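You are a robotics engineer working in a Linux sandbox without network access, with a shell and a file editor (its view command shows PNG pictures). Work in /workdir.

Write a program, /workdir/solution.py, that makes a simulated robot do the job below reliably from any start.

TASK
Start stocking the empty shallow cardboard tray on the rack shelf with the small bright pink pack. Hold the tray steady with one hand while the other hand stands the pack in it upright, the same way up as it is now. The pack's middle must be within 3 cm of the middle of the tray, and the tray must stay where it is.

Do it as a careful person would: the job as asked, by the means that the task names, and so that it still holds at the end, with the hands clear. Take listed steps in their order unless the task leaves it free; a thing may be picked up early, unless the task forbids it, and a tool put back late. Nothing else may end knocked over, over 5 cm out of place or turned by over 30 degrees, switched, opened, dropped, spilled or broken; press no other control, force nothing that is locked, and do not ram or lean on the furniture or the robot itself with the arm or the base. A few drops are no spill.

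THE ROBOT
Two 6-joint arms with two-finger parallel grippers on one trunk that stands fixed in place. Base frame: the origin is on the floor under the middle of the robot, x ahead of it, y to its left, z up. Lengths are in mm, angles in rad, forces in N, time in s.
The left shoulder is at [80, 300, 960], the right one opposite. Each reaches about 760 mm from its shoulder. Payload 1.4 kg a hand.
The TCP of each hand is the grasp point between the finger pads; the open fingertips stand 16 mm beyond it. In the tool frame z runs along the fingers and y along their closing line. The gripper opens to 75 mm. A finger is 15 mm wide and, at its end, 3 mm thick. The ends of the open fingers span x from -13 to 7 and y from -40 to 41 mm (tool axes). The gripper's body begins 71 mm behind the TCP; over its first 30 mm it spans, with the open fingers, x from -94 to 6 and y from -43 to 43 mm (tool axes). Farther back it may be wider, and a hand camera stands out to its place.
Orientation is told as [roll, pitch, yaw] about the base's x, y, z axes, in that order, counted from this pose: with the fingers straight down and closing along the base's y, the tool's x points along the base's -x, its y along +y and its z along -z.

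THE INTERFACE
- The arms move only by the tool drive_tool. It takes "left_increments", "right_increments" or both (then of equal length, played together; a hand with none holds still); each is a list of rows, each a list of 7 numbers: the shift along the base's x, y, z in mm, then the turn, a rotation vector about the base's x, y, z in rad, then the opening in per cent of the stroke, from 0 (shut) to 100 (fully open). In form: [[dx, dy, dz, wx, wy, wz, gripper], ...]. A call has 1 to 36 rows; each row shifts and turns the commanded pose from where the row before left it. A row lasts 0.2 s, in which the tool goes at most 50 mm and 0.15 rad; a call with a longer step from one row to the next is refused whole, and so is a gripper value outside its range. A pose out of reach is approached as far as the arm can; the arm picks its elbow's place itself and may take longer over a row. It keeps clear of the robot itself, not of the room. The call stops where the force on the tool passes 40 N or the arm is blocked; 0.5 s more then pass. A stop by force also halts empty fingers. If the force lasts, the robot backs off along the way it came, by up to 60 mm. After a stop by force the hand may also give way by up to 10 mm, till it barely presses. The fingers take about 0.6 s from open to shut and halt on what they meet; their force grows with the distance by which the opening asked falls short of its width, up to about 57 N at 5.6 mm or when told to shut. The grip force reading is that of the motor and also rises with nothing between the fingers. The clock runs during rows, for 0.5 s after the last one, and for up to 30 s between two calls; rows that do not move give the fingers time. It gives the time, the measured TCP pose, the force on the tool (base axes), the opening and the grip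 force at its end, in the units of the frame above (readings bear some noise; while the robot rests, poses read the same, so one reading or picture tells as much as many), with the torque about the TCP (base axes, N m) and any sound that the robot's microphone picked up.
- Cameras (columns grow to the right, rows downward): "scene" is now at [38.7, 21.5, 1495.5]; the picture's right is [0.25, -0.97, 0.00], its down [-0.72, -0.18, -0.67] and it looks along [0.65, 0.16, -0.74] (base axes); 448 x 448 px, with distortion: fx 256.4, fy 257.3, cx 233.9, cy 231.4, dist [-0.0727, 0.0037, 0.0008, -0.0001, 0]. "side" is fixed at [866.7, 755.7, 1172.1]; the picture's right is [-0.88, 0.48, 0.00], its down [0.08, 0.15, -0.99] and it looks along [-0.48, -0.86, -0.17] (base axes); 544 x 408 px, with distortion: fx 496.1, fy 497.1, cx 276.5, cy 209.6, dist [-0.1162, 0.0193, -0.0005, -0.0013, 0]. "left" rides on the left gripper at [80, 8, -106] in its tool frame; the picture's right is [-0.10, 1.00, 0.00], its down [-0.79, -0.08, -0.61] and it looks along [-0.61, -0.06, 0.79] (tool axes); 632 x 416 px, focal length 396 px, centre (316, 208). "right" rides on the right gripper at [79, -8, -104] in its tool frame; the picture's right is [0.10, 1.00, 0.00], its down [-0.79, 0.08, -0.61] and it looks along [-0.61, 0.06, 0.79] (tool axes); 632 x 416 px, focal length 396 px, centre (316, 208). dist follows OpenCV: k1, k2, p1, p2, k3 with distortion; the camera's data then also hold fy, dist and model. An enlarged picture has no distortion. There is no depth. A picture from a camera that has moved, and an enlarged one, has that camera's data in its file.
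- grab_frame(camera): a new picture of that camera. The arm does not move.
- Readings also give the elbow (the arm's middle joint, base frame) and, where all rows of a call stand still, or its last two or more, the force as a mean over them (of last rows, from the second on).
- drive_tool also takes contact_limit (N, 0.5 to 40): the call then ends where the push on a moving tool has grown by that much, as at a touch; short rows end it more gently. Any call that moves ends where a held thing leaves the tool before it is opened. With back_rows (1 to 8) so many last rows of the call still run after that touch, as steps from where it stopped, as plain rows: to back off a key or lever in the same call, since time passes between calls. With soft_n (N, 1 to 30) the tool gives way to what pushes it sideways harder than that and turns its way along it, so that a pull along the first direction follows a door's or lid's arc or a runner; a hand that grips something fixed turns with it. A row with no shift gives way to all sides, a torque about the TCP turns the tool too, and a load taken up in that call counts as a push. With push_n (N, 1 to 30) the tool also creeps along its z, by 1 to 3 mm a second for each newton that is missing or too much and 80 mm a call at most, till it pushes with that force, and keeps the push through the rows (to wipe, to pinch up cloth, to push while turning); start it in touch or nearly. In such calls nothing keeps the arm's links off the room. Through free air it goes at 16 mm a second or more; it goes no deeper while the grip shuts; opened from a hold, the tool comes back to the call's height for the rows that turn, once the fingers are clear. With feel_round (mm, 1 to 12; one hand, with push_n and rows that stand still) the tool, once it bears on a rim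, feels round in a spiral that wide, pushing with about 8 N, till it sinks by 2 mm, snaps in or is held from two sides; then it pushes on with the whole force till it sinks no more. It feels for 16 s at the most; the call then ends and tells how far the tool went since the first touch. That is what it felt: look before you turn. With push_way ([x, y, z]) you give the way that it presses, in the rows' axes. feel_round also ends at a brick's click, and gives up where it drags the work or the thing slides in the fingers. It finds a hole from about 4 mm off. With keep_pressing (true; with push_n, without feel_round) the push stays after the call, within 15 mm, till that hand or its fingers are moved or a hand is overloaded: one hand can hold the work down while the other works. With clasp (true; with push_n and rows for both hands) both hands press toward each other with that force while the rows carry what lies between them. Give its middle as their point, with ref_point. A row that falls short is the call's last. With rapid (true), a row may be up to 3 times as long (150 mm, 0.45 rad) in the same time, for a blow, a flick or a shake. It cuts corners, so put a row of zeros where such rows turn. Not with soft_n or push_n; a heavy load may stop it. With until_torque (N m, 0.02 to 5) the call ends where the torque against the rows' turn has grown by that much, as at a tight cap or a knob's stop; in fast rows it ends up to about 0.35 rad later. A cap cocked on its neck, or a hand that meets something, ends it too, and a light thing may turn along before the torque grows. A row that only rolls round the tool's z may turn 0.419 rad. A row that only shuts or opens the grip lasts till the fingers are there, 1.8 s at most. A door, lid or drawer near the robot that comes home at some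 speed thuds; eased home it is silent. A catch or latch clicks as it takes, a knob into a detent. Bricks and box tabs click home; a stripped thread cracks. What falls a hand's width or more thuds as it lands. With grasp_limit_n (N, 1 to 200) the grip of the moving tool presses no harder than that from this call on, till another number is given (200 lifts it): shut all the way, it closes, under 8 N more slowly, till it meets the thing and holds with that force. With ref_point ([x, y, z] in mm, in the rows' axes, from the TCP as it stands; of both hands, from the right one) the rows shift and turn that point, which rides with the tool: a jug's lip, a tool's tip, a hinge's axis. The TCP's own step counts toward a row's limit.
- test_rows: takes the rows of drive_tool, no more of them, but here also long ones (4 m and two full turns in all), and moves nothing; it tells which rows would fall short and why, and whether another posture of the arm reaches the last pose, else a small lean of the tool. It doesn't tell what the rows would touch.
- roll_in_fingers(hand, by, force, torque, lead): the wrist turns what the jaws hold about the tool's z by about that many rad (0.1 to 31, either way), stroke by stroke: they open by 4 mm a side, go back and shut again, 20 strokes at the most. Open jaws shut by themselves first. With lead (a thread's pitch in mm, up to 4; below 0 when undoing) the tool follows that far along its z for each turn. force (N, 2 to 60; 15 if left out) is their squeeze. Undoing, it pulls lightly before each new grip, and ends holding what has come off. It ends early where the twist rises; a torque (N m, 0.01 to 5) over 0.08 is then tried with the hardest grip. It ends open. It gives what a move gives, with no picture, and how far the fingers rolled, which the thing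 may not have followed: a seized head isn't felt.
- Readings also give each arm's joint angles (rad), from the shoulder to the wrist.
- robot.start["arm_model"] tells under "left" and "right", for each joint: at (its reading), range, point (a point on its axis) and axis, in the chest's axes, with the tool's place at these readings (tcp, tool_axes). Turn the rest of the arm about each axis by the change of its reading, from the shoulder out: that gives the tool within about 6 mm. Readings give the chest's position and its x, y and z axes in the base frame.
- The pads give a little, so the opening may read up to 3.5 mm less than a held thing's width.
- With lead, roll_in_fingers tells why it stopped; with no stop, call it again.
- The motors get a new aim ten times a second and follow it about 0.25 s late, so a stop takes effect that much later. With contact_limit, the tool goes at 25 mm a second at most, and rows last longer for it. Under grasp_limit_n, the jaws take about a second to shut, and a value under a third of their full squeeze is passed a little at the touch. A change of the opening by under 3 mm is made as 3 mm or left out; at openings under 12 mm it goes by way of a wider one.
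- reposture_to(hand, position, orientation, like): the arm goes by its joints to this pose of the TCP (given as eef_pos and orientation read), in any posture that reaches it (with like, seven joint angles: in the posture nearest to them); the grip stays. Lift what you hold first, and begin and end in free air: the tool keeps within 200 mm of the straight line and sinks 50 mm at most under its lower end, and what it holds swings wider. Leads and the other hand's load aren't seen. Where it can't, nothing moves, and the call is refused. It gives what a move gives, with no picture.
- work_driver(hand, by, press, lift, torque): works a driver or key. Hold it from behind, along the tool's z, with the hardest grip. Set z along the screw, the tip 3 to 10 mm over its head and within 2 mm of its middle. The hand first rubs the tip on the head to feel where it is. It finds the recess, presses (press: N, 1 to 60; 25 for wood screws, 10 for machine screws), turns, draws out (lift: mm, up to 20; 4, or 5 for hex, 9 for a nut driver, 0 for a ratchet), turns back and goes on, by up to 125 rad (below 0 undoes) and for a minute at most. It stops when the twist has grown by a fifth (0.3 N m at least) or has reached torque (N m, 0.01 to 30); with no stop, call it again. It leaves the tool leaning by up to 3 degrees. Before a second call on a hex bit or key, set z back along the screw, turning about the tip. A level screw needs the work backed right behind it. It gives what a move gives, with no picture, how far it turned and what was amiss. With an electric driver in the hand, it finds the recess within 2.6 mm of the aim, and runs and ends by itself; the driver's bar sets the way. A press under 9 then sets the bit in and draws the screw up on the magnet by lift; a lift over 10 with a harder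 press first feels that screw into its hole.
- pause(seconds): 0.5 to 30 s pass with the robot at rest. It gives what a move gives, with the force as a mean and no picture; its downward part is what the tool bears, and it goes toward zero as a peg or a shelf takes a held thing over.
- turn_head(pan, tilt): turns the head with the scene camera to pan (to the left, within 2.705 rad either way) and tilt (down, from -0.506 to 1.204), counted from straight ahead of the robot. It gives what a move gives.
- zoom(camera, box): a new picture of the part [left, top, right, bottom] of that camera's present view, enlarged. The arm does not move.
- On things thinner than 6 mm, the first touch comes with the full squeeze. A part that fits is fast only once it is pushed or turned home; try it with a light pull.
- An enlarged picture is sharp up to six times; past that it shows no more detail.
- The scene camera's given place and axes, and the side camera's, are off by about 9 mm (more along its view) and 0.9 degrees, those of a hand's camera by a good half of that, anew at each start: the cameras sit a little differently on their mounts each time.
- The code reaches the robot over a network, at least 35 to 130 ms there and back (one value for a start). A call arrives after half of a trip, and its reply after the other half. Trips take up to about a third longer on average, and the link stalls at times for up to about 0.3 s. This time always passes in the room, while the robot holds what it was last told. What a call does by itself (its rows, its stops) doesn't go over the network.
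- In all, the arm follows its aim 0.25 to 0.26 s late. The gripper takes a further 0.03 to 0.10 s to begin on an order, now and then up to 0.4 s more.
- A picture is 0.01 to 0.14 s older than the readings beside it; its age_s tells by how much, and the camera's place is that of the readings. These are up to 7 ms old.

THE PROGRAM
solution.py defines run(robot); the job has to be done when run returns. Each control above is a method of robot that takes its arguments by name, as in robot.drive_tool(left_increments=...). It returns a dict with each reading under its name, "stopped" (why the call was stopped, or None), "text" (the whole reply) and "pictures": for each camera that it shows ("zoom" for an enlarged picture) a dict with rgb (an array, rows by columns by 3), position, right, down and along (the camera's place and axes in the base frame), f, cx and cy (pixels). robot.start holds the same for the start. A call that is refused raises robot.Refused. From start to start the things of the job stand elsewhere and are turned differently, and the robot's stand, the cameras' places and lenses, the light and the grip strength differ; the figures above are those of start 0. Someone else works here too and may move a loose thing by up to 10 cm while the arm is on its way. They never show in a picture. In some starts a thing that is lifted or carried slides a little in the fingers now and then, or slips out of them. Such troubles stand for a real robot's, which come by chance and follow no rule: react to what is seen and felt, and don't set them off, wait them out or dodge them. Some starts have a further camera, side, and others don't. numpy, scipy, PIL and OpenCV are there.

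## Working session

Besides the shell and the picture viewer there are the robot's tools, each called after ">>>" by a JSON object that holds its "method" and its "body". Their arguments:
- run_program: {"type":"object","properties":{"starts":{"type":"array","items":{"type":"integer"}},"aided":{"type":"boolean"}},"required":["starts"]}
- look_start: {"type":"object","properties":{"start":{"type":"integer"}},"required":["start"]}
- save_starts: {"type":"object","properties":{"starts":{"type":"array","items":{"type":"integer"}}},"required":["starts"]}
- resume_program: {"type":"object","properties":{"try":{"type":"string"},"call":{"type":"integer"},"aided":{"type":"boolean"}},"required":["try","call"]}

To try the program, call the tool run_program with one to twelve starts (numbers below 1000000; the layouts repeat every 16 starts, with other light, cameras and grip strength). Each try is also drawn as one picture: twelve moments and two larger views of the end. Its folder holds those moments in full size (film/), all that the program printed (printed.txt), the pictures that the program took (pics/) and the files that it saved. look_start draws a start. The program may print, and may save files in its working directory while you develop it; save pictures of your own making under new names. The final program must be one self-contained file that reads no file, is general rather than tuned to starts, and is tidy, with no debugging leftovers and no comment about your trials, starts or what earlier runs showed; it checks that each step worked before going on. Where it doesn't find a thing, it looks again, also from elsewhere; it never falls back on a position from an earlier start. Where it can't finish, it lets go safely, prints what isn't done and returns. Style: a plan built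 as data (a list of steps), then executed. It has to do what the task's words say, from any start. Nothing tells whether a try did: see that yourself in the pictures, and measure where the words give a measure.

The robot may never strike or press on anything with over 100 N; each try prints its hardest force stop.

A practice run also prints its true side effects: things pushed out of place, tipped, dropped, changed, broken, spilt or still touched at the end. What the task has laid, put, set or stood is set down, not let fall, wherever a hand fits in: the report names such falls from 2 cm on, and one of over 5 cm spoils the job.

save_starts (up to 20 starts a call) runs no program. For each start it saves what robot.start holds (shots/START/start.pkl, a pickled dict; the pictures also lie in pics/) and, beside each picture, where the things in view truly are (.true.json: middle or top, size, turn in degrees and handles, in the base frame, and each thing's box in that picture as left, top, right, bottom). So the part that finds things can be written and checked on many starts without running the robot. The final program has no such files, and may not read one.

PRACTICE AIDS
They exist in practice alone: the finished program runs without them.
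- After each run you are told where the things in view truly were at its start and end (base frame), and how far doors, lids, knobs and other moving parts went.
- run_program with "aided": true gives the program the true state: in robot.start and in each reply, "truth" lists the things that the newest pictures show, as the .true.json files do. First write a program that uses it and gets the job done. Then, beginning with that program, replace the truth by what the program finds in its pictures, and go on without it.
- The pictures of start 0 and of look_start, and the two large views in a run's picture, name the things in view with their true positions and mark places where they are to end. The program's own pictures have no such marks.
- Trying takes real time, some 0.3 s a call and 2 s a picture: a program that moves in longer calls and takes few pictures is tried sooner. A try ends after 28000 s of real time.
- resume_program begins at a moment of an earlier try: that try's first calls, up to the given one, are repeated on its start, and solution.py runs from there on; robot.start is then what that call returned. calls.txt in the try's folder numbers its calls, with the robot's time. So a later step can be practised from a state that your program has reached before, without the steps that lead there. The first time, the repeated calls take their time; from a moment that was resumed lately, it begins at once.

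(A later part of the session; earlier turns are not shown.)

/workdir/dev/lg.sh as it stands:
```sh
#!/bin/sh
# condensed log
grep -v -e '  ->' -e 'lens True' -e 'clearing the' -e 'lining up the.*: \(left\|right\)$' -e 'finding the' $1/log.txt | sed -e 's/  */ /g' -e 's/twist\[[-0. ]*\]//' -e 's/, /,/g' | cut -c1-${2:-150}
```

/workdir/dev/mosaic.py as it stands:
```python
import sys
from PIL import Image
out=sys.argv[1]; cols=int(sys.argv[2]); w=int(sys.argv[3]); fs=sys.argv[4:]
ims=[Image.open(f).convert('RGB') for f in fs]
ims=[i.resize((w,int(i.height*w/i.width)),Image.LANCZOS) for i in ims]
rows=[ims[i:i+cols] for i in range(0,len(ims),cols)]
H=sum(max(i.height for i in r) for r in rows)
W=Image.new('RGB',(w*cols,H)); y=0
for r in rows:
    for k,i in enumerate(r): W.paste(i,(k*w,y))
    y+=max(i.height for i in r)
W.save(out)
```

```bash
cd /workdir; sed -n '471,$p' dev/main.py
```

```text
            legs += list(path(at, pose, count=count)[1:])
            at = pose
        return self.drive([self.as_read(pose) for pose in legs], rest=2)

    def settle(self, pose, within=2.5):
        """Make up for the joints' friction until the hand has got to the pose."""
        place, axes = self.within_reach(*self.as_read(pose))
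        for gain in (0.9, 0.9, 0.8, 0.7, 0.7, 0.7):
            shift, spin = place - self.read[0], turn_between(self.read[1], axes)
            if norm(shift) < within and norm(spin) < 0.007 * within:
                return
            self.drive([(self.read[0] + gain * shift, turn(gain * spin) @ self.read[1])], rest=1)
        require(norm(place - self.read[0]) < 9, f"the {self.name} hand does not get to its place")

        self.grip = opening
        if not self.drive([], rest=4, grasp_limit_n=GRIP_FORCE):
            self.drive([], rest=3)

    # seeing
    def look(self):
        """A picture from the hand's camera, placed by all that is known of the hand."""
        view = View(self.robot.grab_frame(camera=self.name)["pictures"][self.name])
        axes = view.axes @ self.lens_axes.T
        self.read = view.place - axes @ self.told_lens, axes
        return self.placed(view)

    def placed(self, view):
        axes = self.read[1] @ self.twist
        view.place, view.axes = self.read[0] + self.shift + axes @ self.lens, axes @ self.lens_axes
        finger = FINGER_CORNERS + [0, self.opening / 2, 0]
        parts = [view.place + (part - self.lens) @ axes.T for part in (finger, finger * [1, -1, 1], PALM_CORNERS)]
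        view.gripper = np.any([filled(view.shape, view.project(part)[0]) for part in parts], 0)
        return view

    def find_lens(self, view):
        """Find the camera's place on the hand from where it sees the open fingertips."""
        seen = view.fingertips()
        if seen is None:
            return False

        def residuals(offset):
            local = (FINGERTIPS - self.told_lens - offset) @ self.lens_axes
            return np.r_[(view.middle + view.focal * local[:, :2] / local[:, 2:] - seen).ravel(), offset / 5]

        best = least_squares(residuals, np.zeros(3))
        if np.abs(best.fun[:4]).max() > 4 or norm(best.x) > 22:
            return False
        self.lens = self.told_lens + best.x
        self.placed(view)
        return True

    def correct(self, view, found):
        """Take over that the camera was found shifted and twisted from its place in the view."""
        axes = turn(found.twist) @ self.read[1] @ self.twist
        self.shift = view.place + found.shift - axes @ self.lens - self.read[0]
        self.twist = self.read[1].T @ axes


# ------------------------------------------------------------------ choosing poses
Grip = namedtuple("Grip", "hand look near at opening")
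Stocking = namedtuple("Stocking", "cost grip put hold")
Drawing = namedtuple("Drawing", "cost promise grip begin end pack")
first = itemgetter(0)
CARRY_HEIGHT = 44.0
DRAW_HEIGHT = 7.0
SQUARE_OPENING = 42.0
WALL_OPENING = 44.0


def short_of(value, wanted):
    """A cost that grows as value falls under wanted, and is infinite below zero."""
    return np.where(value < 0, np.inf, np.maximum(1 - value / wanted, 0) ** 2)


def way_cost(hand, tray, way, reach=12.0, clear=14.0, opening=STROKE):
    """The cost of ways (poses along the last axis but one) by their reach and the room they leave."""
    least = room(tray, *hand.body(way, opening)).min(-1)
    return 1.5 * short_of(hand.reach(way).min(-1), reach) + 4 * short_of(least - 5, clear)


def approach(at, steep):
    """The pose to look from and the one from which the fingers move in."""
    lean = -np.clip(at[..., 4] - rad(40), 0, rad(12))
    return backed(at, 115.0, 65.0, lean), backed(at, np.where(steep, 32.0, 55.0), np.where(steep, 42.0, 28.0))


def cheapest(costs, count):
    order = np.argsort(costs)[:count]
    return order[np.isfinite(costs[order])]


def square_poses(hand, centre, yaw, foot, askew, back, height, pitch):
    """Poses that take packs by their broad faces, and the cost of the grips as such."""
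    bearing = hand.bearing(centre)
    place = centre * [1, 1, 0] + (foot + height)[..., None] * UP
    azimuth = bearing + wrap(yaw - bearing, np.pi)
    at = poses_of(place - back[..., None] * heading(azimuth), azimuth + askew, pitch)
    return at, (askew / rad(11)) ** 2 + (back / 12) ** 2 + ((height - 40) / 7) ** 2 + ((pitch - rad(35)) / rad(22)) ** 2


def square_grips(hand, pack, tray):
    """The grips by which the pack can be carried, the best first, each with its cost."""
    askew, back, height, pitch, steep = grid(rad([-14, -7, 0, 7, 14]), [3.0, 12.0], [40.0, 45.0],
                                             rad(np.arange(10, 58, 2)), [False, True])
    at, costs = square_poses(hand, pack.centre, pack.yaw, pack.foot, askew, back, height, pitch)
    look, near = approach(at, steep)
    costs = costs + 0.3 * steep + way_cost(hand, tray, path(look, near, at, lifted(hand, at, pack.foot)))
    return [(costs[k], Grip(hand, look[k], near[k], at[k], SQUARE_OPENING)) for k in cheapest(costs, 400)]


def lifted(hand, at, foot):
    inward = np.clip(hand.reach(at) - 20, -12, 0)[..., None] * heading(hand.bearing(at))
    return poses_of(at[..., :3] + inward + (SHELF_Z + CARRY_HEIGHT - foot) * UP, at[..., 3], at[..., 4])


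def taken_along(at, pack, centre, spin):
    """Where the hand at pose at must go for the pack that it holds to turn by spin and get to centre."""
    x, y, z = np.moveaxis(at[..., :3] - pack.centre, -1, 0)
    offset = np.stack(np.broadcast_arrays(x * np.cos(spin) - y * np.sin(spin), x * np.sin(spin) + y * np.cos(spin), z), -1)
    return poses_of(centre + offset, at[..., 3] + spin, at[..., 4])


def over_tray(put):
    return backed(put, 0.0, CARRY_HEIGHT - TRAY_FLOOR)


def way_out(put):
    return backed(put, 30.0, 45.0), backed(put, 90.0, 100.0)


def put_poses(grip, pack, tray):
    """The poses in which a grip stands the pack in the tray's middle, the best first, each with its cost."""
    hand, swing = grip.hand, rad(np.arange(-60, 61, 10))
    centre = tray.centre * [1, 1, 0] + (SHELF_Z + TRAY_FLOOR + PACK[2] / 2) * UP
    put = taken_along(grip.at, pack, centre, hand.bearing(centre) + swing - grip.at[3])
    way = path(lifted(hand, grip.at, pack.foot), over_tray(put), put, *way_out(put))
    costs = (swing / rad(45)) ** 2 + way_cost(hand, tray, way, reach=20.0, clear=18.0)
    return [(costs[k], put[k]) for k in cheapest(costs, 5)]


def tray_holds(hand, tray):
    """The poses in which the hand pinches a wall of the tray, the best first, each with its cost."""
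    wall, share, pitch = grid(np.arange(4), np.linspace(-1, 1, 7), rad(np.arange(8, 49, 5)))
    outward = tray.yaw + wall * np.pi / 2
    depth, length = TRAY[wall % 2] / 2 - TRAY_WALL / 2, TRAY[1 - wall % 2] / 2 - 30
    place = tray.centre + depth[:, None] * heading(outward) + (share * length)[:, None] * heading(outward + np.pi / 2)
    place[:, 2] = SHELF_Z + 12 + 16 * np.cos(pitch) + 6.5 * np.sin(pitch)
    bearing = hand.bearing(place)
    at = poses_of(place, bearing + wrap(outward + np.pi / 2 - bearing, np.pi), pitch)
    look, near = backed(at, 60.0, 85.0, -np.maximum(pitch - rad(28), 0)), backed(at, 8.0, 36.0)
    costs = way_cost(hand, tray, path(look, near, at, count=3), 25.0, 2.0, WALL_OPENING)
    costs += 0.4 * share ** 2 + ((pitch - rad(22)) / rad(20)) ** 2 + ((at[:, 3] - bearing) / rad(70)) ** 2
    return [(costs[k], Grip(hand, look[k], near[k], at[k], 1.5)) for k in cheapest(costs, 80)]


def hold_costs(holds, pack, grip, put):
    """What the holds cost with the room that they leave for the pack and for the arm that carries it."""
    other, poses = holds[0][1].hand, np.array([(hold.look, hold.near, hold.at) for _, hold in holds])
    points, radii = other.body(poses, WALL_OPENING)
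    from_pack = (np.hypot(pack.beside(points), pack.above(points)) - radii).min((-1, -2))
    hand = grip.hand
    way = np.vstack([path(hand.parked, grip.look, grip.at, count=3),
                     path(lifted(hand, grip.at, pack.foot), over_tray(put), put, way_out(put)[1], hand.parked, count=3)])
    (ours, our_radii), (theirs, their_radii) = other.limb(poses[:, 2], TRAY_WALL), hand.limb(way)
    gaps = cdist(ours.reshape(-1, 3), theirs.reshape(-1, 3)).reshape(*ours.shape[:2], *theirs.shape[:2])
    apart = ((gaps - their_radii).min((-1, -2)) - our_radii).min(-1)
    return np.array([cost for cost, _ in holds]) + 2 * short_of(from_pack - 12, 30.0) + 4 * short_of(apart - 12, 45.0)


def choose_stocking(hands, pack, tray):
    """The grip, the pose in the tray and the hold of the tray that go together best, or None."""
    options = []
    for hand, other in (hands, hands[::-1]):
        grips = {}
        for cost, grip in square_grips(hand, pack, tray):
            grips.setdefault(grip.at[4], (cost, grip))
        carries = [(grip_cost + cost, grip, put) for grip_cost, grip in grips.values()
                   for cost, put in put_poses(grip, pack, tray)]
        holds = tray_holds(other, tray) if carries else []
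        for carry_cost, grip, put in sorted(carries, key=first)[:16] if holds else []:
            costs = carry_cost + hold_costs(holds, pack, grip, put)
            options += [Stocking(costs[k], grip, put, holds[k][1]) for k in cheapest(costs, 1)]
    return min(options, key=first, default=None)


def near_part(pack, azimuth):
    """For fingers that come along azimuth: how far ahead of the pack's middle and to its left their tips
    should be to have its near end or corner between them, and how wide that part is."""
    rim = (PACK_BALLS[PACK_BALLS[:, 3] > 0][:, None, :2] + RING * PACK_BALLS[:, 3].max()).reshape(-1, 2)
    rim = rim[cv2.convexHull(rim.astype(np.float32), returnPoints=False)[:, 0]]
    rim = path(rim, np.roll(rim, 1, 0), count=30).reshape(-1, 2) @ turn((pack.yaw - azimuth) * UP)[:2, :2].T
    for depth in np.arange(38, 15, -1):
        part = rim[rim[:, 0] < rim[:, 0].min() + depth, 1]
        if np.ptp(part) < 61:
            break
    return rim[:, 0].min() + depth, (part.min() + part.max()) / 2, np.ptp(part)


def pinches(hand, pack, tray):
    """The grips on the pack's near end or corner by which it can be drawn along, each with its cost."""
    found = []
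    for azimuth in hand.bearing(pack.centre) + rad(np.arange(-60, 61, 5)):
        askew = abs(wrap(pack.yaw - azimuth, np.pi))
        if askew > rad(54):
            continue
        ahead, left, width = near_part(pack, azimuth)
        shy, height, pitch, steep = grid([0.0, 5.0, 10.0], [40.0, 45.0, 50.0], rad(np.arange(10, 66, 2)), [False, True])
        place = pack.centre + (ahead - 14 - shy)[:, None] * heading(azimuth) + left * heading(azimuth + np.pi / 2)
        place[:, 2] = pack.foot + height
        at = poses_of(place, azimuth, pitch)
        look, near = approach(at, steep)
        costs = way_cost(hand, tray, path(look, near, at)) + 0.3 * steep + (shy / 6) ** 2 + ((height - 40) / 7) ** 2
        costs += (askew / rad(42)) ** 4 + ((pitch - rad(35)) / rad(22)) ** 2
        found += [(costs[k], Grip(hand, look[k], near[k], at[k], 0.72 * width - 0.8 * shy[k])) for k in cheapest(costs, 2)]
    return found


def drawings(hand, pack, tray):
    """The ways in which the hand can pinch the pack and take it nearer, the most promising first."""
    distance, direction, spin = grid([0.0, 25.0, 50.0, 75.0, 100.0], rad([-75, -50, -25, 0, 25, 50, 75]),
                                     rad(np.arange(-80, 81, 10)))
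    centre = pack.centre - distance[:, None] * heading(hand.bearing(pack.centre) + direction)
    at, costs = square_poses(hand, centre[:, None], pack.yaw + spin[:, None], pack.foot, 0.0, np.array(3.0),
                             np.array(41.0), rad(np.arange(25, 58, 4)))
    promise = (costs + way_cost(hand, tray, path(approach(at, False)[1], at, count=2), 25.0, 22.0)).min(-1)
    promise = np.minimum(promise, 8 + hand.distance(centre) / 30)
    rim = pack.centre + pack.balls[pack.balls[:, 2] <= 0, :3] @ pack.axes.T
    swept = taken_along(poses_of(rim, 0.0, 0.0), pack, centre[:, None], spin[:, None])[..., :3]
    free = np.abs(tray.beside(path(rim, swept)[..., 1:, :])).min((-1, -2)) - 12
    effort = (distance / 110) ** 2 + (spin / rad(100)) ** 2 + (direction / rad(120)) ** 2 + 1.0 * (distance == 0)
    effort += 2 * short_of(free, 30.0) + short_of(pack.centre[0] - centre[:, 0] + 1, 1.0)
    grips = sorted(pinches(hand, pack, tray), key=first)[:12]
    if not grips:
        return []
    at = np.array([grip.at for _, grip in grips])[:, None]
    end = taken_along(at, pack, centre, spin)
    begin = backed(at + 0.3 * (taken_along(at, pack, centre, 0 * spin) - at), 0.0, DRAW_HEIGHT)
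    ways = path(begin, backed(end, 0.0, DRAW_HEIGHT), end, way_out(end)[0], count=3)
    costs = effort + [cost + way_cost(hand, tray, way, reach=6.0) for (cost, _), way in zip(grips, ways)]
    return [Drawing(costs[g, k], promise[k], grips[g][1], begin[g, k], end[g, k],
                    pack.moved(*(centre[k] - pack.centre)[:2], spin[k]))
            for k in cheapest(costs.min(0) + promise, 150) for g in [costs[:, k].argmin()]]


def choose_drawing(hands, pack, tray):
    """The drawing that costs least together with the stocking that can follow it, or None."""
    options = []
    for hand in hands:
        tried = []
        for drawing in drawings(hand, pack, tray):
            if len(tried) < 8 and all(norm(drawing.pack.centre - centre) > 30 for centre in tried):
                tried.append(drawing.pack.centre)
                stocking = choose_stocking(hands, drawing.pack, tray)
                options.append(drawing._replace(cost=drawing.cost + (stocking.cost if stocking else 20 + drawing.promise)))
    return min(options, key=first, default=None)


# ------------------------------------------------------------------ the steps
GAZES = [(0.0, 0.9), (0.3, 0.85), (-0.3, 0.85), (0.0, 0.7)]
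SAFE_Z = SHELF_Z + 130
Load = namedtuple("Load", "hand pose pack")


def spread(shift, twist):
    return np.repeat([shift, rad(twist)], 3)


class Job:
    """What is known of the scene, and the steps that the plans are made of."""

    def __init__(self, robot):
        self.head = Head(robot)
        self.hands = [Hand(robot, name) for name in SIDES]
        self.tray = self.pack = self.load = None
        self.tray_shift = {}

    def park(self, hand):
        """Open the hand, raise it off the shelf and take it out of the way."""
        if hand.grip < STROKE:
            hand.set_grip(min(hand.grip + 20, STROKE))
        pose, legs = hand.pose, []
        if pose[2] < SAFE_Z:
            rise = SAFE_Z - pose[2]
            legs = [backed(pose, 0.6 * rise * np.sin(pose[4]), rise)]
        if legs or norm(pose[:3] - hand.parked[:3]) > 40:
            hand.go(*legs, hand.parked, step=45.0)
        if hand.grip < STROKE:
            hand.set_grip(STROKE)

    def survey(self):
        """Find the tray and the pack with the head camera."""
        for gaze in GAZES:
            wide = self.head.wide(gaze)
            tray = self.head.find_tray(wide, level=self.tray is None)
            self.tray = tray or self.tray
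            self.pack = tray and self.head.find_pack(wide, tray)
            if self.pack:
                return
        raise Trouble("the pink pack was not found" if self.tray else "the tray was not found")

    def line_up(self, hand):
        """Find where the hand truly is from its camera's look at its fingertips and at the tray."""
        bearing, distance = hand.bearing(self.tray.centre), hand.distance(self.tray.centre)
        for back, swing in ((150, 0.0), (120, 0.15), (180, -0.15)):
            place = hand.base * [1, 1, 0] + max(distance - back, 250) * heading(bearing) + (SHELF_Z + 143) * UP
            hand.go(poses_of(place, bearing + swing * hand.side, rad(25)), step=45.0)
            view = hand.look()
            if hand.find_lens(view):
                found = view.match(self.tray, view.tray_edge(self.tray), (25, 8, 3, 1), camera_spread=spread(15, 3))
                if found.met > 0.65 and norm(hand.shift + found.shift) < 50 and norm(found.twist) < rad(12):
                    hand.correct(view, found)
                    self.tray_shift[hand] = hand.shift
                    return
        raise Trouble(f"the {hand.name} hand's camera does not find the tray")

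    def aim_at_tray(self, hand, tolerance):
        view = hand.look()
        found = view.match(self.tray, view.tray_edge(self.tray), (12, 4, 1), camera_spread=[6, 6, 2, 0, 0, 0])
        require(found.met > 0.6 and norm(found.shift) < tolerance, "the tray is not where it was")
        hand.correct(view, found)

    def aim_at_pack(self, hand, tolerance):
        view = hand.look()
        found = view.match(self.pack, view.pack_edge(self.pack, self.tray, 30), (20, 5, 1.5), camera_spread=spread(10, 0))
        require(found.met > 0.6 and norm(found.shift) < tolerance, "the pack is not where it was")
        hand.correct(view, found)

    def close_in(self, grip, aim):
        """Bring the open fingers round a thing, aiming anew at each station."""
        hand = grip.hand
        hand.go(grip.look, step=45.0)
        aim(hand, 25)
        hand.go(grip.near, step=25.0)
        hand.settle(grip.near, within=3.0)
        aim(hand, 15)
        hand.settle(grip.near, within=3.0)
        hand.go(grip.at, step=15.0)
        hand.settle(grip.at)
        aim(hand, 12)
        hand.settle(grip.at, within=3.0)

    def hold_tray(self, grip):
        grip.hand.set_grip(WALL_OPENING)
        self.close_in(grip, self.aim_at_tray)
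        grip.hand.set_grip(grip.opening)
        self.aim_at_tray(grip.hand, 10)

    def take_pack(self, grip):
        self.close_in(grip, self.aim_at_pack)
        grip.hand.set_grip(grip.opening)
        self.load = Load(grip.hand, grip.hand.pose, self.pack)
        self.check_load()

    def check_load(self):
        hand, gripped, pack = self.load
        view, pose = hand.look(), hand.pose
        spin = pose[3] - gripped[3]
        centre = pose[:3] + turn(spin * UP) @ (pack.centre - gripped[:3])
        pack = pack.moved(*(centre - pack.centre)[:2], spin, centre[2] - PACK[2] / 2)
        found = view.match(pack, view.pack_edge(pack, self.tray, 30), (12, 5, 2), (0, 0, 0.2), spread(8, 0))
        require(found.met > 0.5 and norm(found.shift) < 25, "the pack has slipped out of the fingers")

    def carry(self, *poses):
        hand = self.load.hand
        for pose in poses:
            for _ in range(4):
                if hand.go(pose, step=20.0):
                    break
                self.check_load()
            hand.settle(pose, within=3.0)
            self.check_load()

    def set_down(self, pose):
        hand = self.load.hand
        pose = backed(pose, 0.0, -2.0)
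        hand.go(pose, step=10.0)
        hand.settle(pose, within=3.0)
        hand.set_grip(STROKE)
        self.load = None
        hand.go(*way_out(pose), step=20.0)

    def is_done(self):
        return norm((self.pack.centre - self.tray.centre)[:2]) < 20


# ------------------------------------------------------------------ the plans
Step = namedtuple("Step", "name action arguments")


def looking_plan(job):
    return [*(Step(f"clearing the {hand.name} hand", job.park, [hand]) for hand in job.hands),
            Step("finding the tray and the pack", job.survey, [])]


def lining_up_plan(job):
    return [Step(f"lining up the {hand.name} hand", action, [hand])
            for hand in job.hands for action in (job.line_up, job.park)]


def stocking_plan(job, stocking):
    _, grip, put, hold = stocking
    return [Step("holding the tray", job.hold_tray, [hold]),
            Step("taking the pack", job.take_pack, [grip]),
            Step("carrying the pack", job.carry, [lifted(grip.hand, grip.at, job.pack.foot), over_tray(put)]),
            Step("standing the pack in the tray", job.set_down, [put]),
            Step("clearing the hand", job.park, [grip.hand]),
            Step("letting go of the tray", job.park, [hold.hand])]


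def drawing_plan(job, drawing):
    return [Step("pinching the pack", job.take_pack, [drawing.grip]),
            Step("drawing the pack nearer", job.carry, [drawing.begin, backed(drawing.end, 0.0, DRAW_HEIGHT)]),
            Step("setting the pack down", job.set_down, [drawing.end])]


def working_plan(job):
    stocking = choose_stocking(job.hands, job.pack, job.tray)
    drawing = None if stocking and stocking.cost < 7 else choose_drawing(job.hands, job.pack, job.tray)
    if drawing and (not stocking or drawing.cost + 2 < stocking.cost):
        return drawing_plan(job, drawing)
    return stocking_plan(job, stocking) if stocking else []


def letting_go_plan(job):
    putting_back = [Step("putting the pack back", job.set_down, [job.load.pose])] if job.load else []
    return putting_back + [Step(f"clearing the {hand.name} hand", job.park, [hand]) for hand in job.hands]


def execute(plan):
    """Do the steps in their order. The first that fails is reported and ends the plan."""
    for step in plan:
        try:
            step.action(*step.arguments)
        except Trouble as trouble:
            print(f"Trouble in {step.name}: {trouble}.")
            return False
    return True


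def run(robot):
    job = Job(robot)
    for rounds_left in reversed(range(ROUNDS + 1)):
        if execute(looking_plan(job)):
            if job.is_done():
                print("Done: the pack stands in the middle of the tray.")
                return
            if rounds_left and execute(lining_up_plan(job)):
                execute(working_plan(job))
        for step in letting_go_plan(job):
            execute([step])
    print("Not done: the pack does not stand in the middle of the tray.")
```

```bash
cd /workdir; cat dev/hooks.py; cat dev/off.py; cat dev/t7.py; cat dev/plantest.py; ls runs | tail -20; ls runs/020_start24 runs/020_start24/pics
```

```text
# ---------------- practice-only logging
import traceback
deg=np.degrees
TRUE={}; VERBOSE=[0]; NPIC=[0]; NCALL=[0]
def log(*a): _print(*a,file=open('log.txt','a'))
def fp(p): return f"({p[0]:.0f},{p[1]:.0f},h{p[2]-872:.0f} az{deg(p[3]):.0f} p{deg(p[4]):.0f})"
def fa(a):
    if isinstance(a,Grip): return f"{a.hand.name} at{fp(a.at)} o{a.opening:.0f}"
    if isinstance(a,Hand): return a.name
    if isinstance(a,np.ndarray) and a.shape==(5,): return fp(a)
    if isinstance(a,Thing): return f"[{a.centre[0]:.0f},{a.centre[1]:.0f},{a.centre[2]:.0f} y{deg(wrap(a.yaw,np.pi)):.0f}]"
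    return str(a) if isinstance(a,(int,float,str,type(None))) else '.'
def tr(): return ' '.join(f"{k[0].upper()}{[round(x) for x in t['centre']]}{t.get('yaw','')}" for k,t in TRUE.items() if k in('liner pack','cardboard tray'))
class Proxy:
    def __init__(s,r): s._r=r; s.start=r.start; s.Refused=r.Refused
    def __getattr__(s,n):
        f=getattr(s._r,n)
        def g(**k):
            r=f(**k); NCALL[0]+=1
            if 'sound' in r.get('text',''): log('      sound',NCALL[0],[l for l in r['text'].split('\n') if 'sound' in l])
            for t in r.get('truth') or []: TRUE[t['name']]=t
            if r.get('stopped') or 'out of reach' in r.get('text',''): log('      !!',NCALL[0],r['stopped'] or 'out of reach')
            if VERBOSE[0] and n=='drive_tool':
                h='left' if 'left_increments' in k else 'right'; log(f'         c{NCALL[0]}',r[h+'_eef_pos'],r[h+'_opening'],r[h+'_grasp_force'],tr())
            return r
        return g
def _wrap(cls,name,after):
    f=getattr(cls,name)
    def g(self,*a,**k):
        r=f(self,*a,**k); after(self,r,*a,**k); return r
    setattr(cls,name,g)
_wrap(View,'match',lambda s,r,t,m,sc,*a,**k: s.shape[1]==632 and log(f"      #{NCALL[0]} match {'tray' if t.size is TRAY else 'pack'} met{r.met:.2f} shift{r.shift.round(1)} twist{deg(r.twist).round(1)} y{deg(wrap(r.thing.yaw,np.pi)):.0f} {tr()}"))
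def _overlay(v,r,t,m,*a,**k):
    if t.size is PACK: __import__('pickle').dump(dict(pic=dict(rgb=v.rgb,position=v.place,right=v.axes[:,0],down=v.axes[:,1],along=v.axes[:,2],f=v.focal[0],cx=v.middle[0],cy=v.middle[1]),gripper=np.packbits(v.gripper),thing=(*t.centre[:2],t.yaw,t.foot),args=(a,k),true=TRUE.get('liner pack')),open(f'view_{NCALL[0]:03d}.pkl','wb'))
    if v.shape[1]!=632: return
    im=v.rgb.copy()
    cv2.polylines(im,[v.silhouette(t).round().astype(np.int32)],True,(0,0,255))
    cv2.polylines(im,[v.silhouette(r.thing,r.shift,r.twist).round().astype(np.int32)],True,(0,255,0))
    for x in m.astype(int): cv2.circle(im,tuple(x.tolist()),1,(255,255,0))
    cv2.putText(im,str(NCALL[0]),(5,20),0,.7,(255,255,255),2); cv2.imwrite(f'fit_{NCALL[0]:03d}.jpg',im[...,::-1])
_wrap(View,'match',_overlay)
_wrap(View,'__init__',lambda s,r,p: setattr(s,'rgb',np.ascontiguousarray(p['rgb'])))
_wrap(Hand,'find_lens',lambda s,r,v: log('      lens',r,(s.lens-s.told_lens).round(1)))
_wrap(Hand,'correct',lambda s,r,v,f: log('        ->',s.name,s.shift.round(1),deg(turn_between(np.eye(3),s.twist)).round(1)))
_wrap(Hand,'settle',lambda s,r,p,**k: log(f"      #{NCALL[0]} settle err",(s.pose[:3]-p[:3]).round(1),deg(s.pose[3:]-p[3:]).round(1)))
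_wrap(Hand,'set_grip',lambda s,r,*a,**k: log(f"      #{NCALL[0]} grip",s.name,a,s.opening,fp(s.pose)))
_wrap(Job,'survey',lambda s,r: log('      survey tray',fa(s.tray),'pack',fa(s.pack),tr()))
_execute=execute
def execute(plan):
    for st in plan:
        log(f"#{NCALL[0]} {st.name}:",*[fa(a) for a in st.arguments])
        VERBOSE[0]=st.name[:5] in('carry','stand','drawi','setti')
        if not _execute([st]): return False
    return True
_print=print
def print(*a,**k):
    _print(*a,**k)
    if not k: log('PRINT',*a)
_run=run
def run(robot):
    try: _run(Proxy(robot))
    except Exception: log(traceback.format_exc()); raise
import json, cv2, numpy as np
from main import *
def load(f):
    p=json.load(open(f.replace('.png','.json'))); p['rgb']=cv2.imread(f)[...,::-1].copy(); return p
def masks(f):
    p=load(f); v=View(p); im=p['rgb'].copy()
    for m,c in ((v.brown,(255,255,0)),(v.hands,(0,255,255)),(v.pink,(0,255,0))):
        cv2.drawContours(im,cv2.findContours(m.astype(np.uint8),cv2.RETR_LIST,cv2.CHAIN_APPROX_NONE)[0],-1,c,1)
    return im
if __name__=='__main__':
    import sys
    ims=[masks(f) for f in sys.argv[1:]]
    while len(ims)%2: ims.append(ims[0]*0)
    cv2.imwrite('m.png',np.vstack([np.hstack(ims[i:i+2]) for i in range(0,len(ims),2)])[...,::-1])
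import glob,pickle,re,sys,json,os,main
from main import *
from multiprocessing import Pool
cv2.setNumThreads(1)
def data(runs):
    out=[]
    for d in runs:
        raw={}
        for f in glob.glob(d+'/pics/*t.png'):
            raw[cv2.imread(f)[::40,::40,::-1].tobytes()]=np.array(json.load(open(f[:-3]+'json'))['position'])
        seq=0; tr={}; cur=None
        for l in open(d+'/log.txt'):
            m=re.search(r'survey tray \[(-?\d+),(-?\d+),\d+ y(-?\d+)',l)
            if m: cur=[float(x) for x in m.groups()]
            if l.startswith('#'): seq+=1
            m=re.search(r'#(\d+) match pack',l)
            if m: tr[int(m.group(1))]=(seq,cur)
        for n,(seq,t) in tr.items():
            p=pickle.load(open(f'{d}/view_{n:03d}.pkl','rb'))
            if len(p['args'][0])>1: continue
            out.append((d[-10:],seq,n,p,t,raw[p['pic']['rgb'][::40,::40].tobytes()]))
    return out
def one(a):
    (d,seq,n,p,t,raw),(main.RED,main.DEEP)=a
    v=View(p['pic']); v.gripper=np.unpackbits(p['gripper']).reshape(v.shape)>0
    pack=Thing(PACK,PACK_BALLS,*p['thing']); tray=Thing(TRAY,TRAY_BALLS,t[0],t[1],rad(t[2]))
    e=v.pack_edge(pack,tray,30); r=v.match(pack,e,(20,5,1.5),camera_spread=spread(10,0))
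    im=p['pic']['rgb'].copy(); cv2.polylines(im,[v.silhouette(r.thing,r.shift,r.twist).round().astype(np.int32)],True,(0,255,0))
    for x in e.astype(int): cv2.circle(im,tuple(x.tolist()),1,(255,255,0))
    c=v.project(pack.centre)[0].round().astype(int); im=cv2.getRectSubPix(im,(280,280),(float(c[0]),float(c[1])))
    cv2.putText(im,f'{d[-2:]} {n} {r.met:.2f}',(5,20),0,.6,(255,255,255),2)
    return v.place+r.shift-raw,r.met,im
if __name__=='__main__':
    D=data(sorted(glob.glob('../runs/'+sys.argv[1]+'_*')))
    with Pool(6) as P:
      for par in eval(sys.argv[2]):
        R=P.map(one,[(x,par) for x in D]); G={}
        for x,r in zip(D,R): G.setdefault(x[:2],[]).append(r[0])
        dev=np.array([np.diff(g,axis=0) for g in G.values() if len(g)==3])
        print(par,len(dev),'mean',dev.mean(0).round(1).tolist(),'rms',np.sqrt((dev**2).mean(0)).round(1).tolist(),'met',np.percentile([r[1] for r in R],[0,10,50]).round(2))
    ims=[r[2] for r in R]; keep=[i for i,x in enumerate(D) if not (x[0].endswith('7') and x[2]>60)][:30]; ims=[ims[i] for i in keep]
    while len(ims)%6: ims.append(ims[0]*0)
    cv2.imwrite('m.png',np.vstack([np.hstack(ims[i:i+6]) for i in range(0,len(ims),6)])[...,::-1])
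import os; os.environ['OMP_NUM_THREADS']=os.environ['OPENBLAS_NUM_THREADS']='1'
import sys, time, pickle, kin
from main import *
deg=np.degrees
def f(p): return f"({p[0]:.0f},{p[1]:.0f},h{p[2]-872:.0f} a{deg(p[3]):.0f} p{deg(p[4]):.0f})"
class Rb: start=pickle.load(open('../shots/0/start.pkl','rb'))
hands=[Hand(Rb,n) for n in SIDES]
def solve(pack,tray,tag):
    out=tag; t0=time.time()
    for k in range(4):
        c=choose_stocking(hands,pack,tray)
        d=None if c and c.cost<7 else choose_drawing(hands,pack,tray)
        if not (c or d): return None,out+' STUCK'
        if not(d and (not c or d.cost+2<c.cost)):
            _,g,put,hold=c; h=g.hand
            out+=f" GRIP{c.cost:.1f} {h.name[0]}{f(g.at)} m{deg(wrap(g.at[3]-pack.yaw,np.pi)):.0f} r{h.reach(g.at):.0f} c{room(tray,*h.body(path(g.near,g.at))).min():.0f} put a{deg(put[3]):.0f} c{room(tray,*h.body(put)):.0f} HOLD{f(hold.at)} [{time.time()-t0:.0f}s]"
            return k,out
        g=d.grip; h=g.hand
        out+=f" PINCH{d.cost:.1f} {h.name[0]}{f(g.at)} m{deg(wrap(g.at[3]-pack.yaw,np.pi)):.0f} r{h.reach(g.at):.0f} c{room(tray,*h.body(path(g.near,g.at))).min():.0f} by{(d.pack.centre-pack.centre)[:2].round()} s{deg(d.pack.yaw-pack.yaw):.0f}"
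        pack=d.pack
    return None,out+' LOOP'
def layout(s):
    t=kin.truth(s); a=t['cardboard tray']; b=t['liner pack']
    return Thing(PACK,PACK_BALLS,*b['centre'][:2],rad(b['yaw'])),Thing(TRAY,TRAY_BALLS,*a['centre'][:2],rad(a['yaw']))
def job(s): return solve(*layout(s),f'{s:2d}')[1]
if __name__=='__main__':
    h=hands[0]
    for tw in (-6,0,6):
        h.twist=turn([0,rad(tw),0]); print(h.reach(h.parked).round(),end=' ')
    h.twist=np.eye(3); print()
    from multiprocessing import Pool
    for r in Pool(2).map(job,range(16),1): print(r)
016_start5
017_start0
017_start3
017_start5
017_start6
018_start0
019_start1
019_start2
019_start4
019_start7
019_start8
019_start9
020_start18
020_start20
020_start23
020_start24
020_start26
020_start27
020_start28
020_start30
runs/020_start24:
calls.txt
film
film.png
fit_008.jpg
fit_011.jpg
fit_014.jpg
fit_017.jpg
fit_023.jpg
fit_026.jpg
fit_030.jpg
fit_032.jpg
fit_042.jpg
fit_045.jpg
fit_049.jpg
fit_057.jpg
fit_060.jpg
fit_064.jpg
fit_072.jpg
fit_075.jpg
fit_079.jpg
fit_087.jpg
fit_090.jpg
fit_094.jpg
log.txt
pics
printed.txt
solution.py
view_006.pkl
view_014.pkl
view_017.pkl
view_023.pkl
view_026.pkl
view_030.pkl
view_032.pkl
view_040.pkl
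view_055.pkl
view_070.pkl
view_085.pkl
view_100.pkl

runs/020_start24/pics:
000_left.json
000_left.png
000_right.json
000_right.png
000_scene.json
000_scene.png
000_side.json
000_side.png
005_scene.json
005_scene.png
006_zoom.json
006_zoom.png
007_zoom.json
007_zoom.png
009_left.json
009_left.png
013_right.json
013_right.png
018_left.json
018_left.png
021_left.json
021_left.png
028_left.json
028_left.png
032_left.json
032_left.png
036_left.json
036_left.png
039_left.json
039_left.png
046_scene.json
046_scene.png
047_zoom.json
047_zoom.png
048_zoom.json
048_zoom.png
050_left.json
050_left.png
054_right.json
054_right.png
060_right.json
060_right.png
065_scene.json
065_scene.png
066_zoom.json
066_zoom.png
067_zoom.json
067_zoom.png
069_left.json
069_left.png
073_right.json
073_right.png
079_right.json
079_right.png
084_scene.json
084_scene.png
085_zoom.json
085_zoom.png
086_zoom.json
086_zoom.png
088_left.json
088_left.png
092_right.json
092_right.png
097_right.json
097_right.png
102_scene.json
102_scene.png
103_zoom.json
103_zoom.png
104_zoom.json
104_zoom.png
106_left.json
106_left.png
110_right.json
110_right.png
115_right.json
115_right.png
119_scene.json
119_scene.png
120_zoom.json
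120_zoom.png
121_zoom.json
121_zoom.png
```

```bash
cd /workdir; for s in 20 24 27; do echo == $s; dev/lg.sh runs/020_start$s 200 | head -40; done
```

```text
== 20
 survey tray [445,64,887 y6] pack [674,42,902 y-83] C[441,58,887]-174.0 L[669,38,902]-82.0
 #7 match tray met0.99 shift[ 4.5 15.7 4.2] twist[ 2.2 1. -2. ] y6 C[441,58,887]-174.0 L[669,38,902]-82.0
 #10 match tray met0.97 shift[-2.5 -5.2 -4. ] twist[ 0.5 -0.2 -1.3] y6 C[441,58,887]-174.0 L[669,38,902]-82.0
#11 pinching the pack: left at(662,68,h40 az-48 p50) o43
 #13 match pack met0.97 shift[ 1.9 -4.4 -3.3]  y-83 C[441,58,887]-174.0 L[669,38,902]-82.0
 #19 settle err [ 0.2 -0.7 -1.2] [ 0.1 -0. ]
 #20 match pack met0.97 shift[ 1.7 -0.2 -4. ]  y-83 C[441,58,887]-174.0 L[669,38,902]-82.0
 #21 settle err [ 1.6 -0.6 1.9] [-0.1 0.3]
 #23 settle err [-0.4 0.1 -1.6] [-0. -0.3]
 #24 match pack met0.97 shift[1. 1.1 0.8]  y-83 C[441,58,887]-174.0 L[669,38,902]-82.0
 #24 settle err [ 0.4 1.9 -1.8] [-0. -0.2]
 !! 25 stopped in row 2 (left hand): the held thing left the tool; the commanded pose is now the measured one
 #26 grip left (np.float64(42.94935333590643),) 42.8 (663,69,h41 az-48 p50)
 #27 match pack met0.98 shift[-3.7 0.6 -1.5]  y-79 C[441,58,887]-174.0 L[671,38,903]
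#27 drawing the pack nearer: (658,82,h47 az-48 p50) (632,97,h47 az2 p50)
 c28 [650.8,65.9,918.0] 42.8 3.6 C[441,58,887]-174.0 L[663,44,903]
 c29 [650.5,71.7,919.5] 42.8 2.6 C[441,58,887]-174.0 L[663,49,903]
 c30 [649.9,72.8,921.7] 42.8 3.7 C[441,58,887]-174.0 L[663,51,905]
 c31 [652.6,70.9,929.1] 42.8 3.0 C[441,58,887]-174.0 L[666,50,912]
 c32 [651.4,72.3,925.9] 42.8 3.3 C[441,58,887]-174.0 L[664,51,910]
 #32 settle err [-0.1 1.4 0.9] [ 0. -0.]
 #33 match pack met0.99 shift[-4.5 -0.2 -1.3]  y-78 C[441,58,887]-174.0 L[664,51,910]
 c34 [626.2,87.2,926.1] 42.8 3.6 C[441,58,887]-174.0 L[653,87,910]
 #34 settle err [0.7 1.7 1.1] [-0.6 -0. ]
 #35 match pack met0.95 shift[-5.4 -4.5 -2.1]  y-30 C[441,58,887]-174.0 L[653,87,910]
#35 setting the pack down: (632,97,h40 az2 p50)
 c36 [626.8,85.4,926.1] 42.8 2.9 C[441,58,887]-174.0 L[653,86,911]
 c37 [626.0,85.5,922.2] 42.8 3.8 C[441,58,887]-174.0 L[653,86,907]
 c38 [626.2,85.5,920.3] 42.8 3.0 C[441,58,887]-174.0 L[653,86,906]
 c39 [625.4,85.4,916.3] 42.8 3.4 C[441,58,887]-174.0 L[652,86,902]
 #39 settle err [-0.1 -0.1 0.3] [0.3 0.2]
 c40 [625.7,85.4,916.4] 74.8 0.0 C[441,58,887]-174.0 L[651,86,903]
 #40 grip left (75.0,) 74.8 (632,97,h38 az2 p50)
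 c41 [538.4,77.5,1006.0] 74.8 0.1 C[441,58,887]-174.0 L[651,86,903]
 survey tray [445,64,887 y6] pack [657,91,902 y-25] C[441,58,887]-174.0 L[651,86,903]
 #47 match tray met0.99 shift[-4.4 3.5 5.5] twist[-0. -0.1 0.1] y6 C[441,58,887]-174.0 L[651,86,903]
 #50 match tray met0.97 shift[-0.6 0.5 -0.6] twist[ 0. -0.2 -0.1] y6 C[441,58,887]-174.0 L[651,86,903]
#51 holding the tray: right at(302,-1,h29 az96 p33) o2
 #52 grip right (44.0,) 45.0 (244,-446,h139 az-39 p17)
 #54 match tray met0.71 shift[ 5.7 1.4 -3.1]  y6 C[441,58,887]-174.0 L[651,86,903]
== 24
 survey tray [480,196,887 y84] pack [681,99,902 y21] C[473,201,887]-96.0 L[670,105,902]22.0
 #8 match tray met0.98 shift[-5. -0.9 0.7] twist[ 0.5 -0.8 -0.4] y84 C[473,201,887]-96.0 L[670,105,902]22.0
 #11 match tray met0.99 shift[-10.6 -5.5 3.7] twist[ 4.2 1.8 -4.9] y84 C[473,201,887]-96.0 L[670,105,902]22.0
#12 pinching the pack: left at(660,94,h40 az-3 p48) o44
 #14 match pack met0.85 shift[ 3.9 -2. -3.1]  y21 C[473,201,887]-96.0 L[670,105,902]22.0
 #16 settle err [ 2. -1.5 0.8] [-0.2 0.3]
 #17 match pack met0.90 shift[ 3.7 -3.9 -2.7]  y21 C[473,201,887]-96.0 L[670,105,902]22.0
 #20 settle err [-0.2 1.1 -1.6] [ 0.2 -0. ]
 #22 settle err [ 0.6 -0.1 -0.3] [-0. -0.1]
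 #23 match pack met0.80 shift[-1.1 1.1 2.1]  y21 C[473,201,887]-96.0 L[670,105,902]22.0
 #23 settle err [-1.4 0.9 1.5] [-0.1 -0.1]
 !! 24 stopped in row 2 (left hand): the held thing left the tool; the commanded pose is now the measured one
 #25 grip left (np.float64(43.62507537792446),) 42.5 (660,96,h41 az-3 p48)
 #26 match pack met0.98 shift[-2.2 -0.6 -0.1]  y18 C[473,201,887]-96.0 L[672,104,903]
#26 drawing the pack nearer: (654,108,h47 az-3 p48) (642,152,h47 az-33 p48)
 c27 [653.5,110.3,914.4] 42.5 3.3 C[473,201,887]-96.0 L[668,110,902]
 c28 [650.9,114.3,915.8] 42.5 3.1 C[473,201,887]-96.0 L[665,115,903]
 c29 [650.6,115.9,919.2] 42.5 2.4 C[473,201,887]-96.0 L[665,116,906]
 #29 settle err [-1.6 1.7 -1.6] [-0. -0.4]
 #30 match pack met0.98 shift[-1.3 -0.6 -0.5]  y15 C[473,201,887]-96.0 L[665,116,906]
 c31 [639.8,160.3,919.7] 42.5 2.7 C[473,201,887]-96.0 L[653,153,908]
 #31 settle err [ 0.1 2.3 -1.1] [ 0.4 -0.2]
 #32 match pack met0.95 shift[-1.6 4.4 -0.3]  y-25 C[473,201,887]-96.0 L[653,153,908]
#32 setting the pack down: (642,152,h40 az-33 p48)
 c33 [642.0,158.4,919.5] 42.5 2.6 C[473,201,887]-96.0 L[656,153,908]
 c34 [640.8,158.6,914.4] 42.5 3.1 C[473,201,887]-96.0 L[654,152,903]
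 #34 settle err [1.1 0.6 2.6] [-0.1 0.4]
 c35 [640.4,158.4,914.0] 74.9 0.1 C[473,201,887]-96.0 L[654,152,903]
 #35 grip left (75.0,) 74.9 (642,152,h40 az-33 p48)
 c36 [568.9,203.0,1012.0] 74.9 0.1 C[473,201,887]-96.0 L[654,152,903]
 survey tray [480,196,887 y84] pack [663,147,902 y-18] C[473,201,887]-96.0 L[654,152,903]
 #42 match tray met0.98 shift[-6.6 5.5 4. ] twist[-0.1 0. -0.1] y84 C[473,201,887]-96.0 L[654,152,903]
 #45 match tray met0.99 shift[4.6 4.4 9.5] twist[ 2.4 -2.1 -0.1] y84 C[473,201,887]-96.0 L[654,152,903]
#46 holding the tray: right at(415,53,h29 az-6 p28) o2
 #47 grip right (44.0,) 44.9 (242,-449,h141 az-38 p17)
 #49 match tray met0.59 shift[-31.2 3.6 -10.4]  y84 C[473,201,887]-96.0 L[654,152,903]
PRINT Trouble in holding the tray: the tray is not where it was.
 #50 grip right (64.0,) 64.0 (352,60,h116 az-6 p28)
 #52 grip right (75.0,) 74.9 (247,-446,h135 az-39 p18)
 survey tray [480,196,887 y84] pack [664,147,902 y-18] C[473,201,887]-96.0 L[654,152,903]
== 27
 survey tray [542,63,887 y-6] pack [500,-148,902 y-57] C[530,66,887]-6.0 L[489,-144,902]123.0
 #8 match tray met0.99 shift[-3.8 -8.6 4.2] twist[-2.3 -3.4 3. ] y-6 C[530,66,887]-6.0 L[489,-144,902]123.0
 #11 match tray met0.99 shift[ 16.7 -21.2 -0.3] twist[-2. 1.9 2.7] y-6 C[530,66,887]-6.0 L[489,-144,902]123.0
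#12 holding the tray: left at(430,153,h29 az-6 p38) o2
 #13 grip left (44.0,) 45.5 (244,444,h137 az39 p18)
 #15 match tray met0.93 shift[-1.7 -4.3 1.9]  y-6 C[530,66,887]-6.0 L[489,-144,902]123.0
 #17 settle err [1.2 0.5 1.5] [-0. 0.4]
 #18 match tray met0.99 shift[-18.7 2.7 1.9]  y-6 C[530,66,887]-6.0 L[489,-144,902]123.0
PRINT Trouble in holding the tray: the tray is not where it was.
 #19 grip left (64.0,) 64.5 (423,154,h66 az-6 p38)
 #21 grip left (75.0,) 74.9 (244,450,h135 az39 p18)
 survey tray [542,63,887 y-6] pack [500,-148,902 y-57] C[530,66,887]-6.0 L[489,-144,902]123.0
 #26 match tray met0.99 shift[ 2.5 5.4 -2.9] twist[ 0.1 -0.1 -0. ] y-6 C[530,66,887]-6.0 L[489,-144,902]123.0
 #29 match tray met0.99 shift[-0. 0.4 1.5] twist[-0.4 -0.1 -0.1] y-6 C[530,66,887]-6.0 L[489,-144,902]123.0
#30 holding the tray: left at(430,153,h29 az-6 p38) o2
 #31 grip left (44.0,) 45.0 (248,447,h141 az39 p18)
 #33 match tray met0.90 shift[-2.9 -5.6 3.1]  y-6 C[530,66,887]-6.0 L[489,-144,902]123.0
 #35 settle err [ 0.7 -0.4 0.9] [0.1 0.2]
 #36 match tray met0.99 shift[-19.7 2.9 2. ]  y-6 C[530,66,887]-6.0 L[489,-144,902]123.0
PRINT Trouble in holding the tray: the tray is not where it was.
 #37 grip left (64.0,) 64.2 (422,153,h65 az-5 p38)
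 #39 grip left (75.0,) 74.9 (244,452,h133 az39 p18)
 survey tray [542,63,887 y-6] pack [500,-148,902 y-57] C[530,66,887]-6.0 L[489,-144,902]123.0
 #44 match tray met0.99 shift[ 2.2 5. -3.1]  y-6 C[530,66,887]-6.0 L[489,-144,902]123.0
 #47 match tray met0.99 shift[-0.2 -0.1 -0.5] twist[ 0. 0.1 -0. ] y-6 C[530,66,887]-6.0 L[489,-144,902]123.0
#48 holding the tray: left at(430,153,h29 az-6 p38) o2
 #49 grip left (44.0,) 45.0 (249,448,h141 az39 p18)
 #51 match tray met0.90 shift[-2. -4.6 3.2]  y-6 C[530,66,887]-6.0 L[489,-144,902]123.0
 #53 settle err [ 1.2 -0.7 -0.1] [0.1 0.3]
 #54 match tray met0.99 shift[-19.9 3. 2. ]  y-6 C[530,66,887]-6.0 L[489,-144,902]123.0
PRINT Trouble in holding the tray: the tray is not where it was.
 #55 grip left (64.0,) 64.0 (423,153,h64 az-5 p38)
 #57 grip left (75.0,) 74.9 (242,450,h136 az39 p18)
 survey tray [542,63,887 y-6] pack [500,-148,902 y-57] C[530,66,887]-6.0 L[489,-144,902]123.0
 #62 match tray met0.99 shift[ 2.5 5.2 -3.2] twist[-0.1 -0. -0. ] y-6 C[530,66,887]-6.0 L[489,-144,902]123.0
 #65 match tray met0.99 shift[ 0.4 -0.2 -0.3] twist[ 0.1 -0. -0. ] y-6 C[530,66,887]-6.0 L[489,-144,902]123.0
#66 holding the tray: left at(430,153,h29 az-6 p38) o2
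 #67 grip left (44.0,) 45.0 (248,450,h139 az39 p18)
 #69 match tray met0.90 shift[-2.9 -5. 3.2]  y-6 C[530,66,887]-6.0 L[489,-144,902]123.0
 #71 settle err [ 0.7 0.5 -1. ] [0.1 0.1]
```

```bash
cd /workdir; python dev/mosaic.py dev/m.png 3 500 runs/020_start24/fit_045.jpg runs/020_start24/fit_049.jpg runs/020_start24/fit_011.jpg runs/020_start27/fit_011.jpg runs/020_start27/fit_015.jpg runs/020_start27/fit_018.jpg runs/020_start20/fit_050.jpg runs/020_start20/fit_054.jpg runs/020_start20/fit_05[5-9].jpg; dev/lg.sh runs/020_start20 200 | sed -n 40,52p
```

```text
 #54 match tray met0.71 shift[ 5.7 1.4 -3.1]  y6 C[441,58,887]-174.0 L[651,86,903]
 #56 settle err [ 0. 0.1 -0.5] [ 0. -0.1]
 #57 match tray met0.37 shift[0.8 0.5 1.4]  y6 C[441,58,887]-174.0 L[651,86,903]
PRINT Trouble in holding the tray: the tray is not where it was.
 #58 grip right (64.0,) 64.0 (303,-10,h63 az96 p33)
 #60 grip right (75.0,) 75.0 (243,-449,h136 az-38 p18)
 survey tray [445,64,887 y6] pack [657,91,902 y-25] C[441,58,887]-174.0 L[651,86,903]
 #65 match tray met0.99 shift[ 0.2 -0.1 0.2] twist[ 0.1 -0. -0. ] y6 C[441,58,887]-174.0 L[651,86,903]
 #68 match tray met0.97 shift[-5.3 -1.1 4.2] twist[-0.2 0. 0. ] y6 C[441,58,887]-174.0 L[651,86,903]
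#69 holding the tray: right at(302,-1,h29 az96 p33) o2
 #70 grip right (44.0,) 45.0 (245,-448,h137 az-38 p17)
 #72 match tray met0.73 shift[ 5.3 1.4 -3.6]  y6 C[441,58,887]-174.0 L[651,86,903]
 #74 settle err [0.6 1.8 1.7] [0.5 0.2]
```

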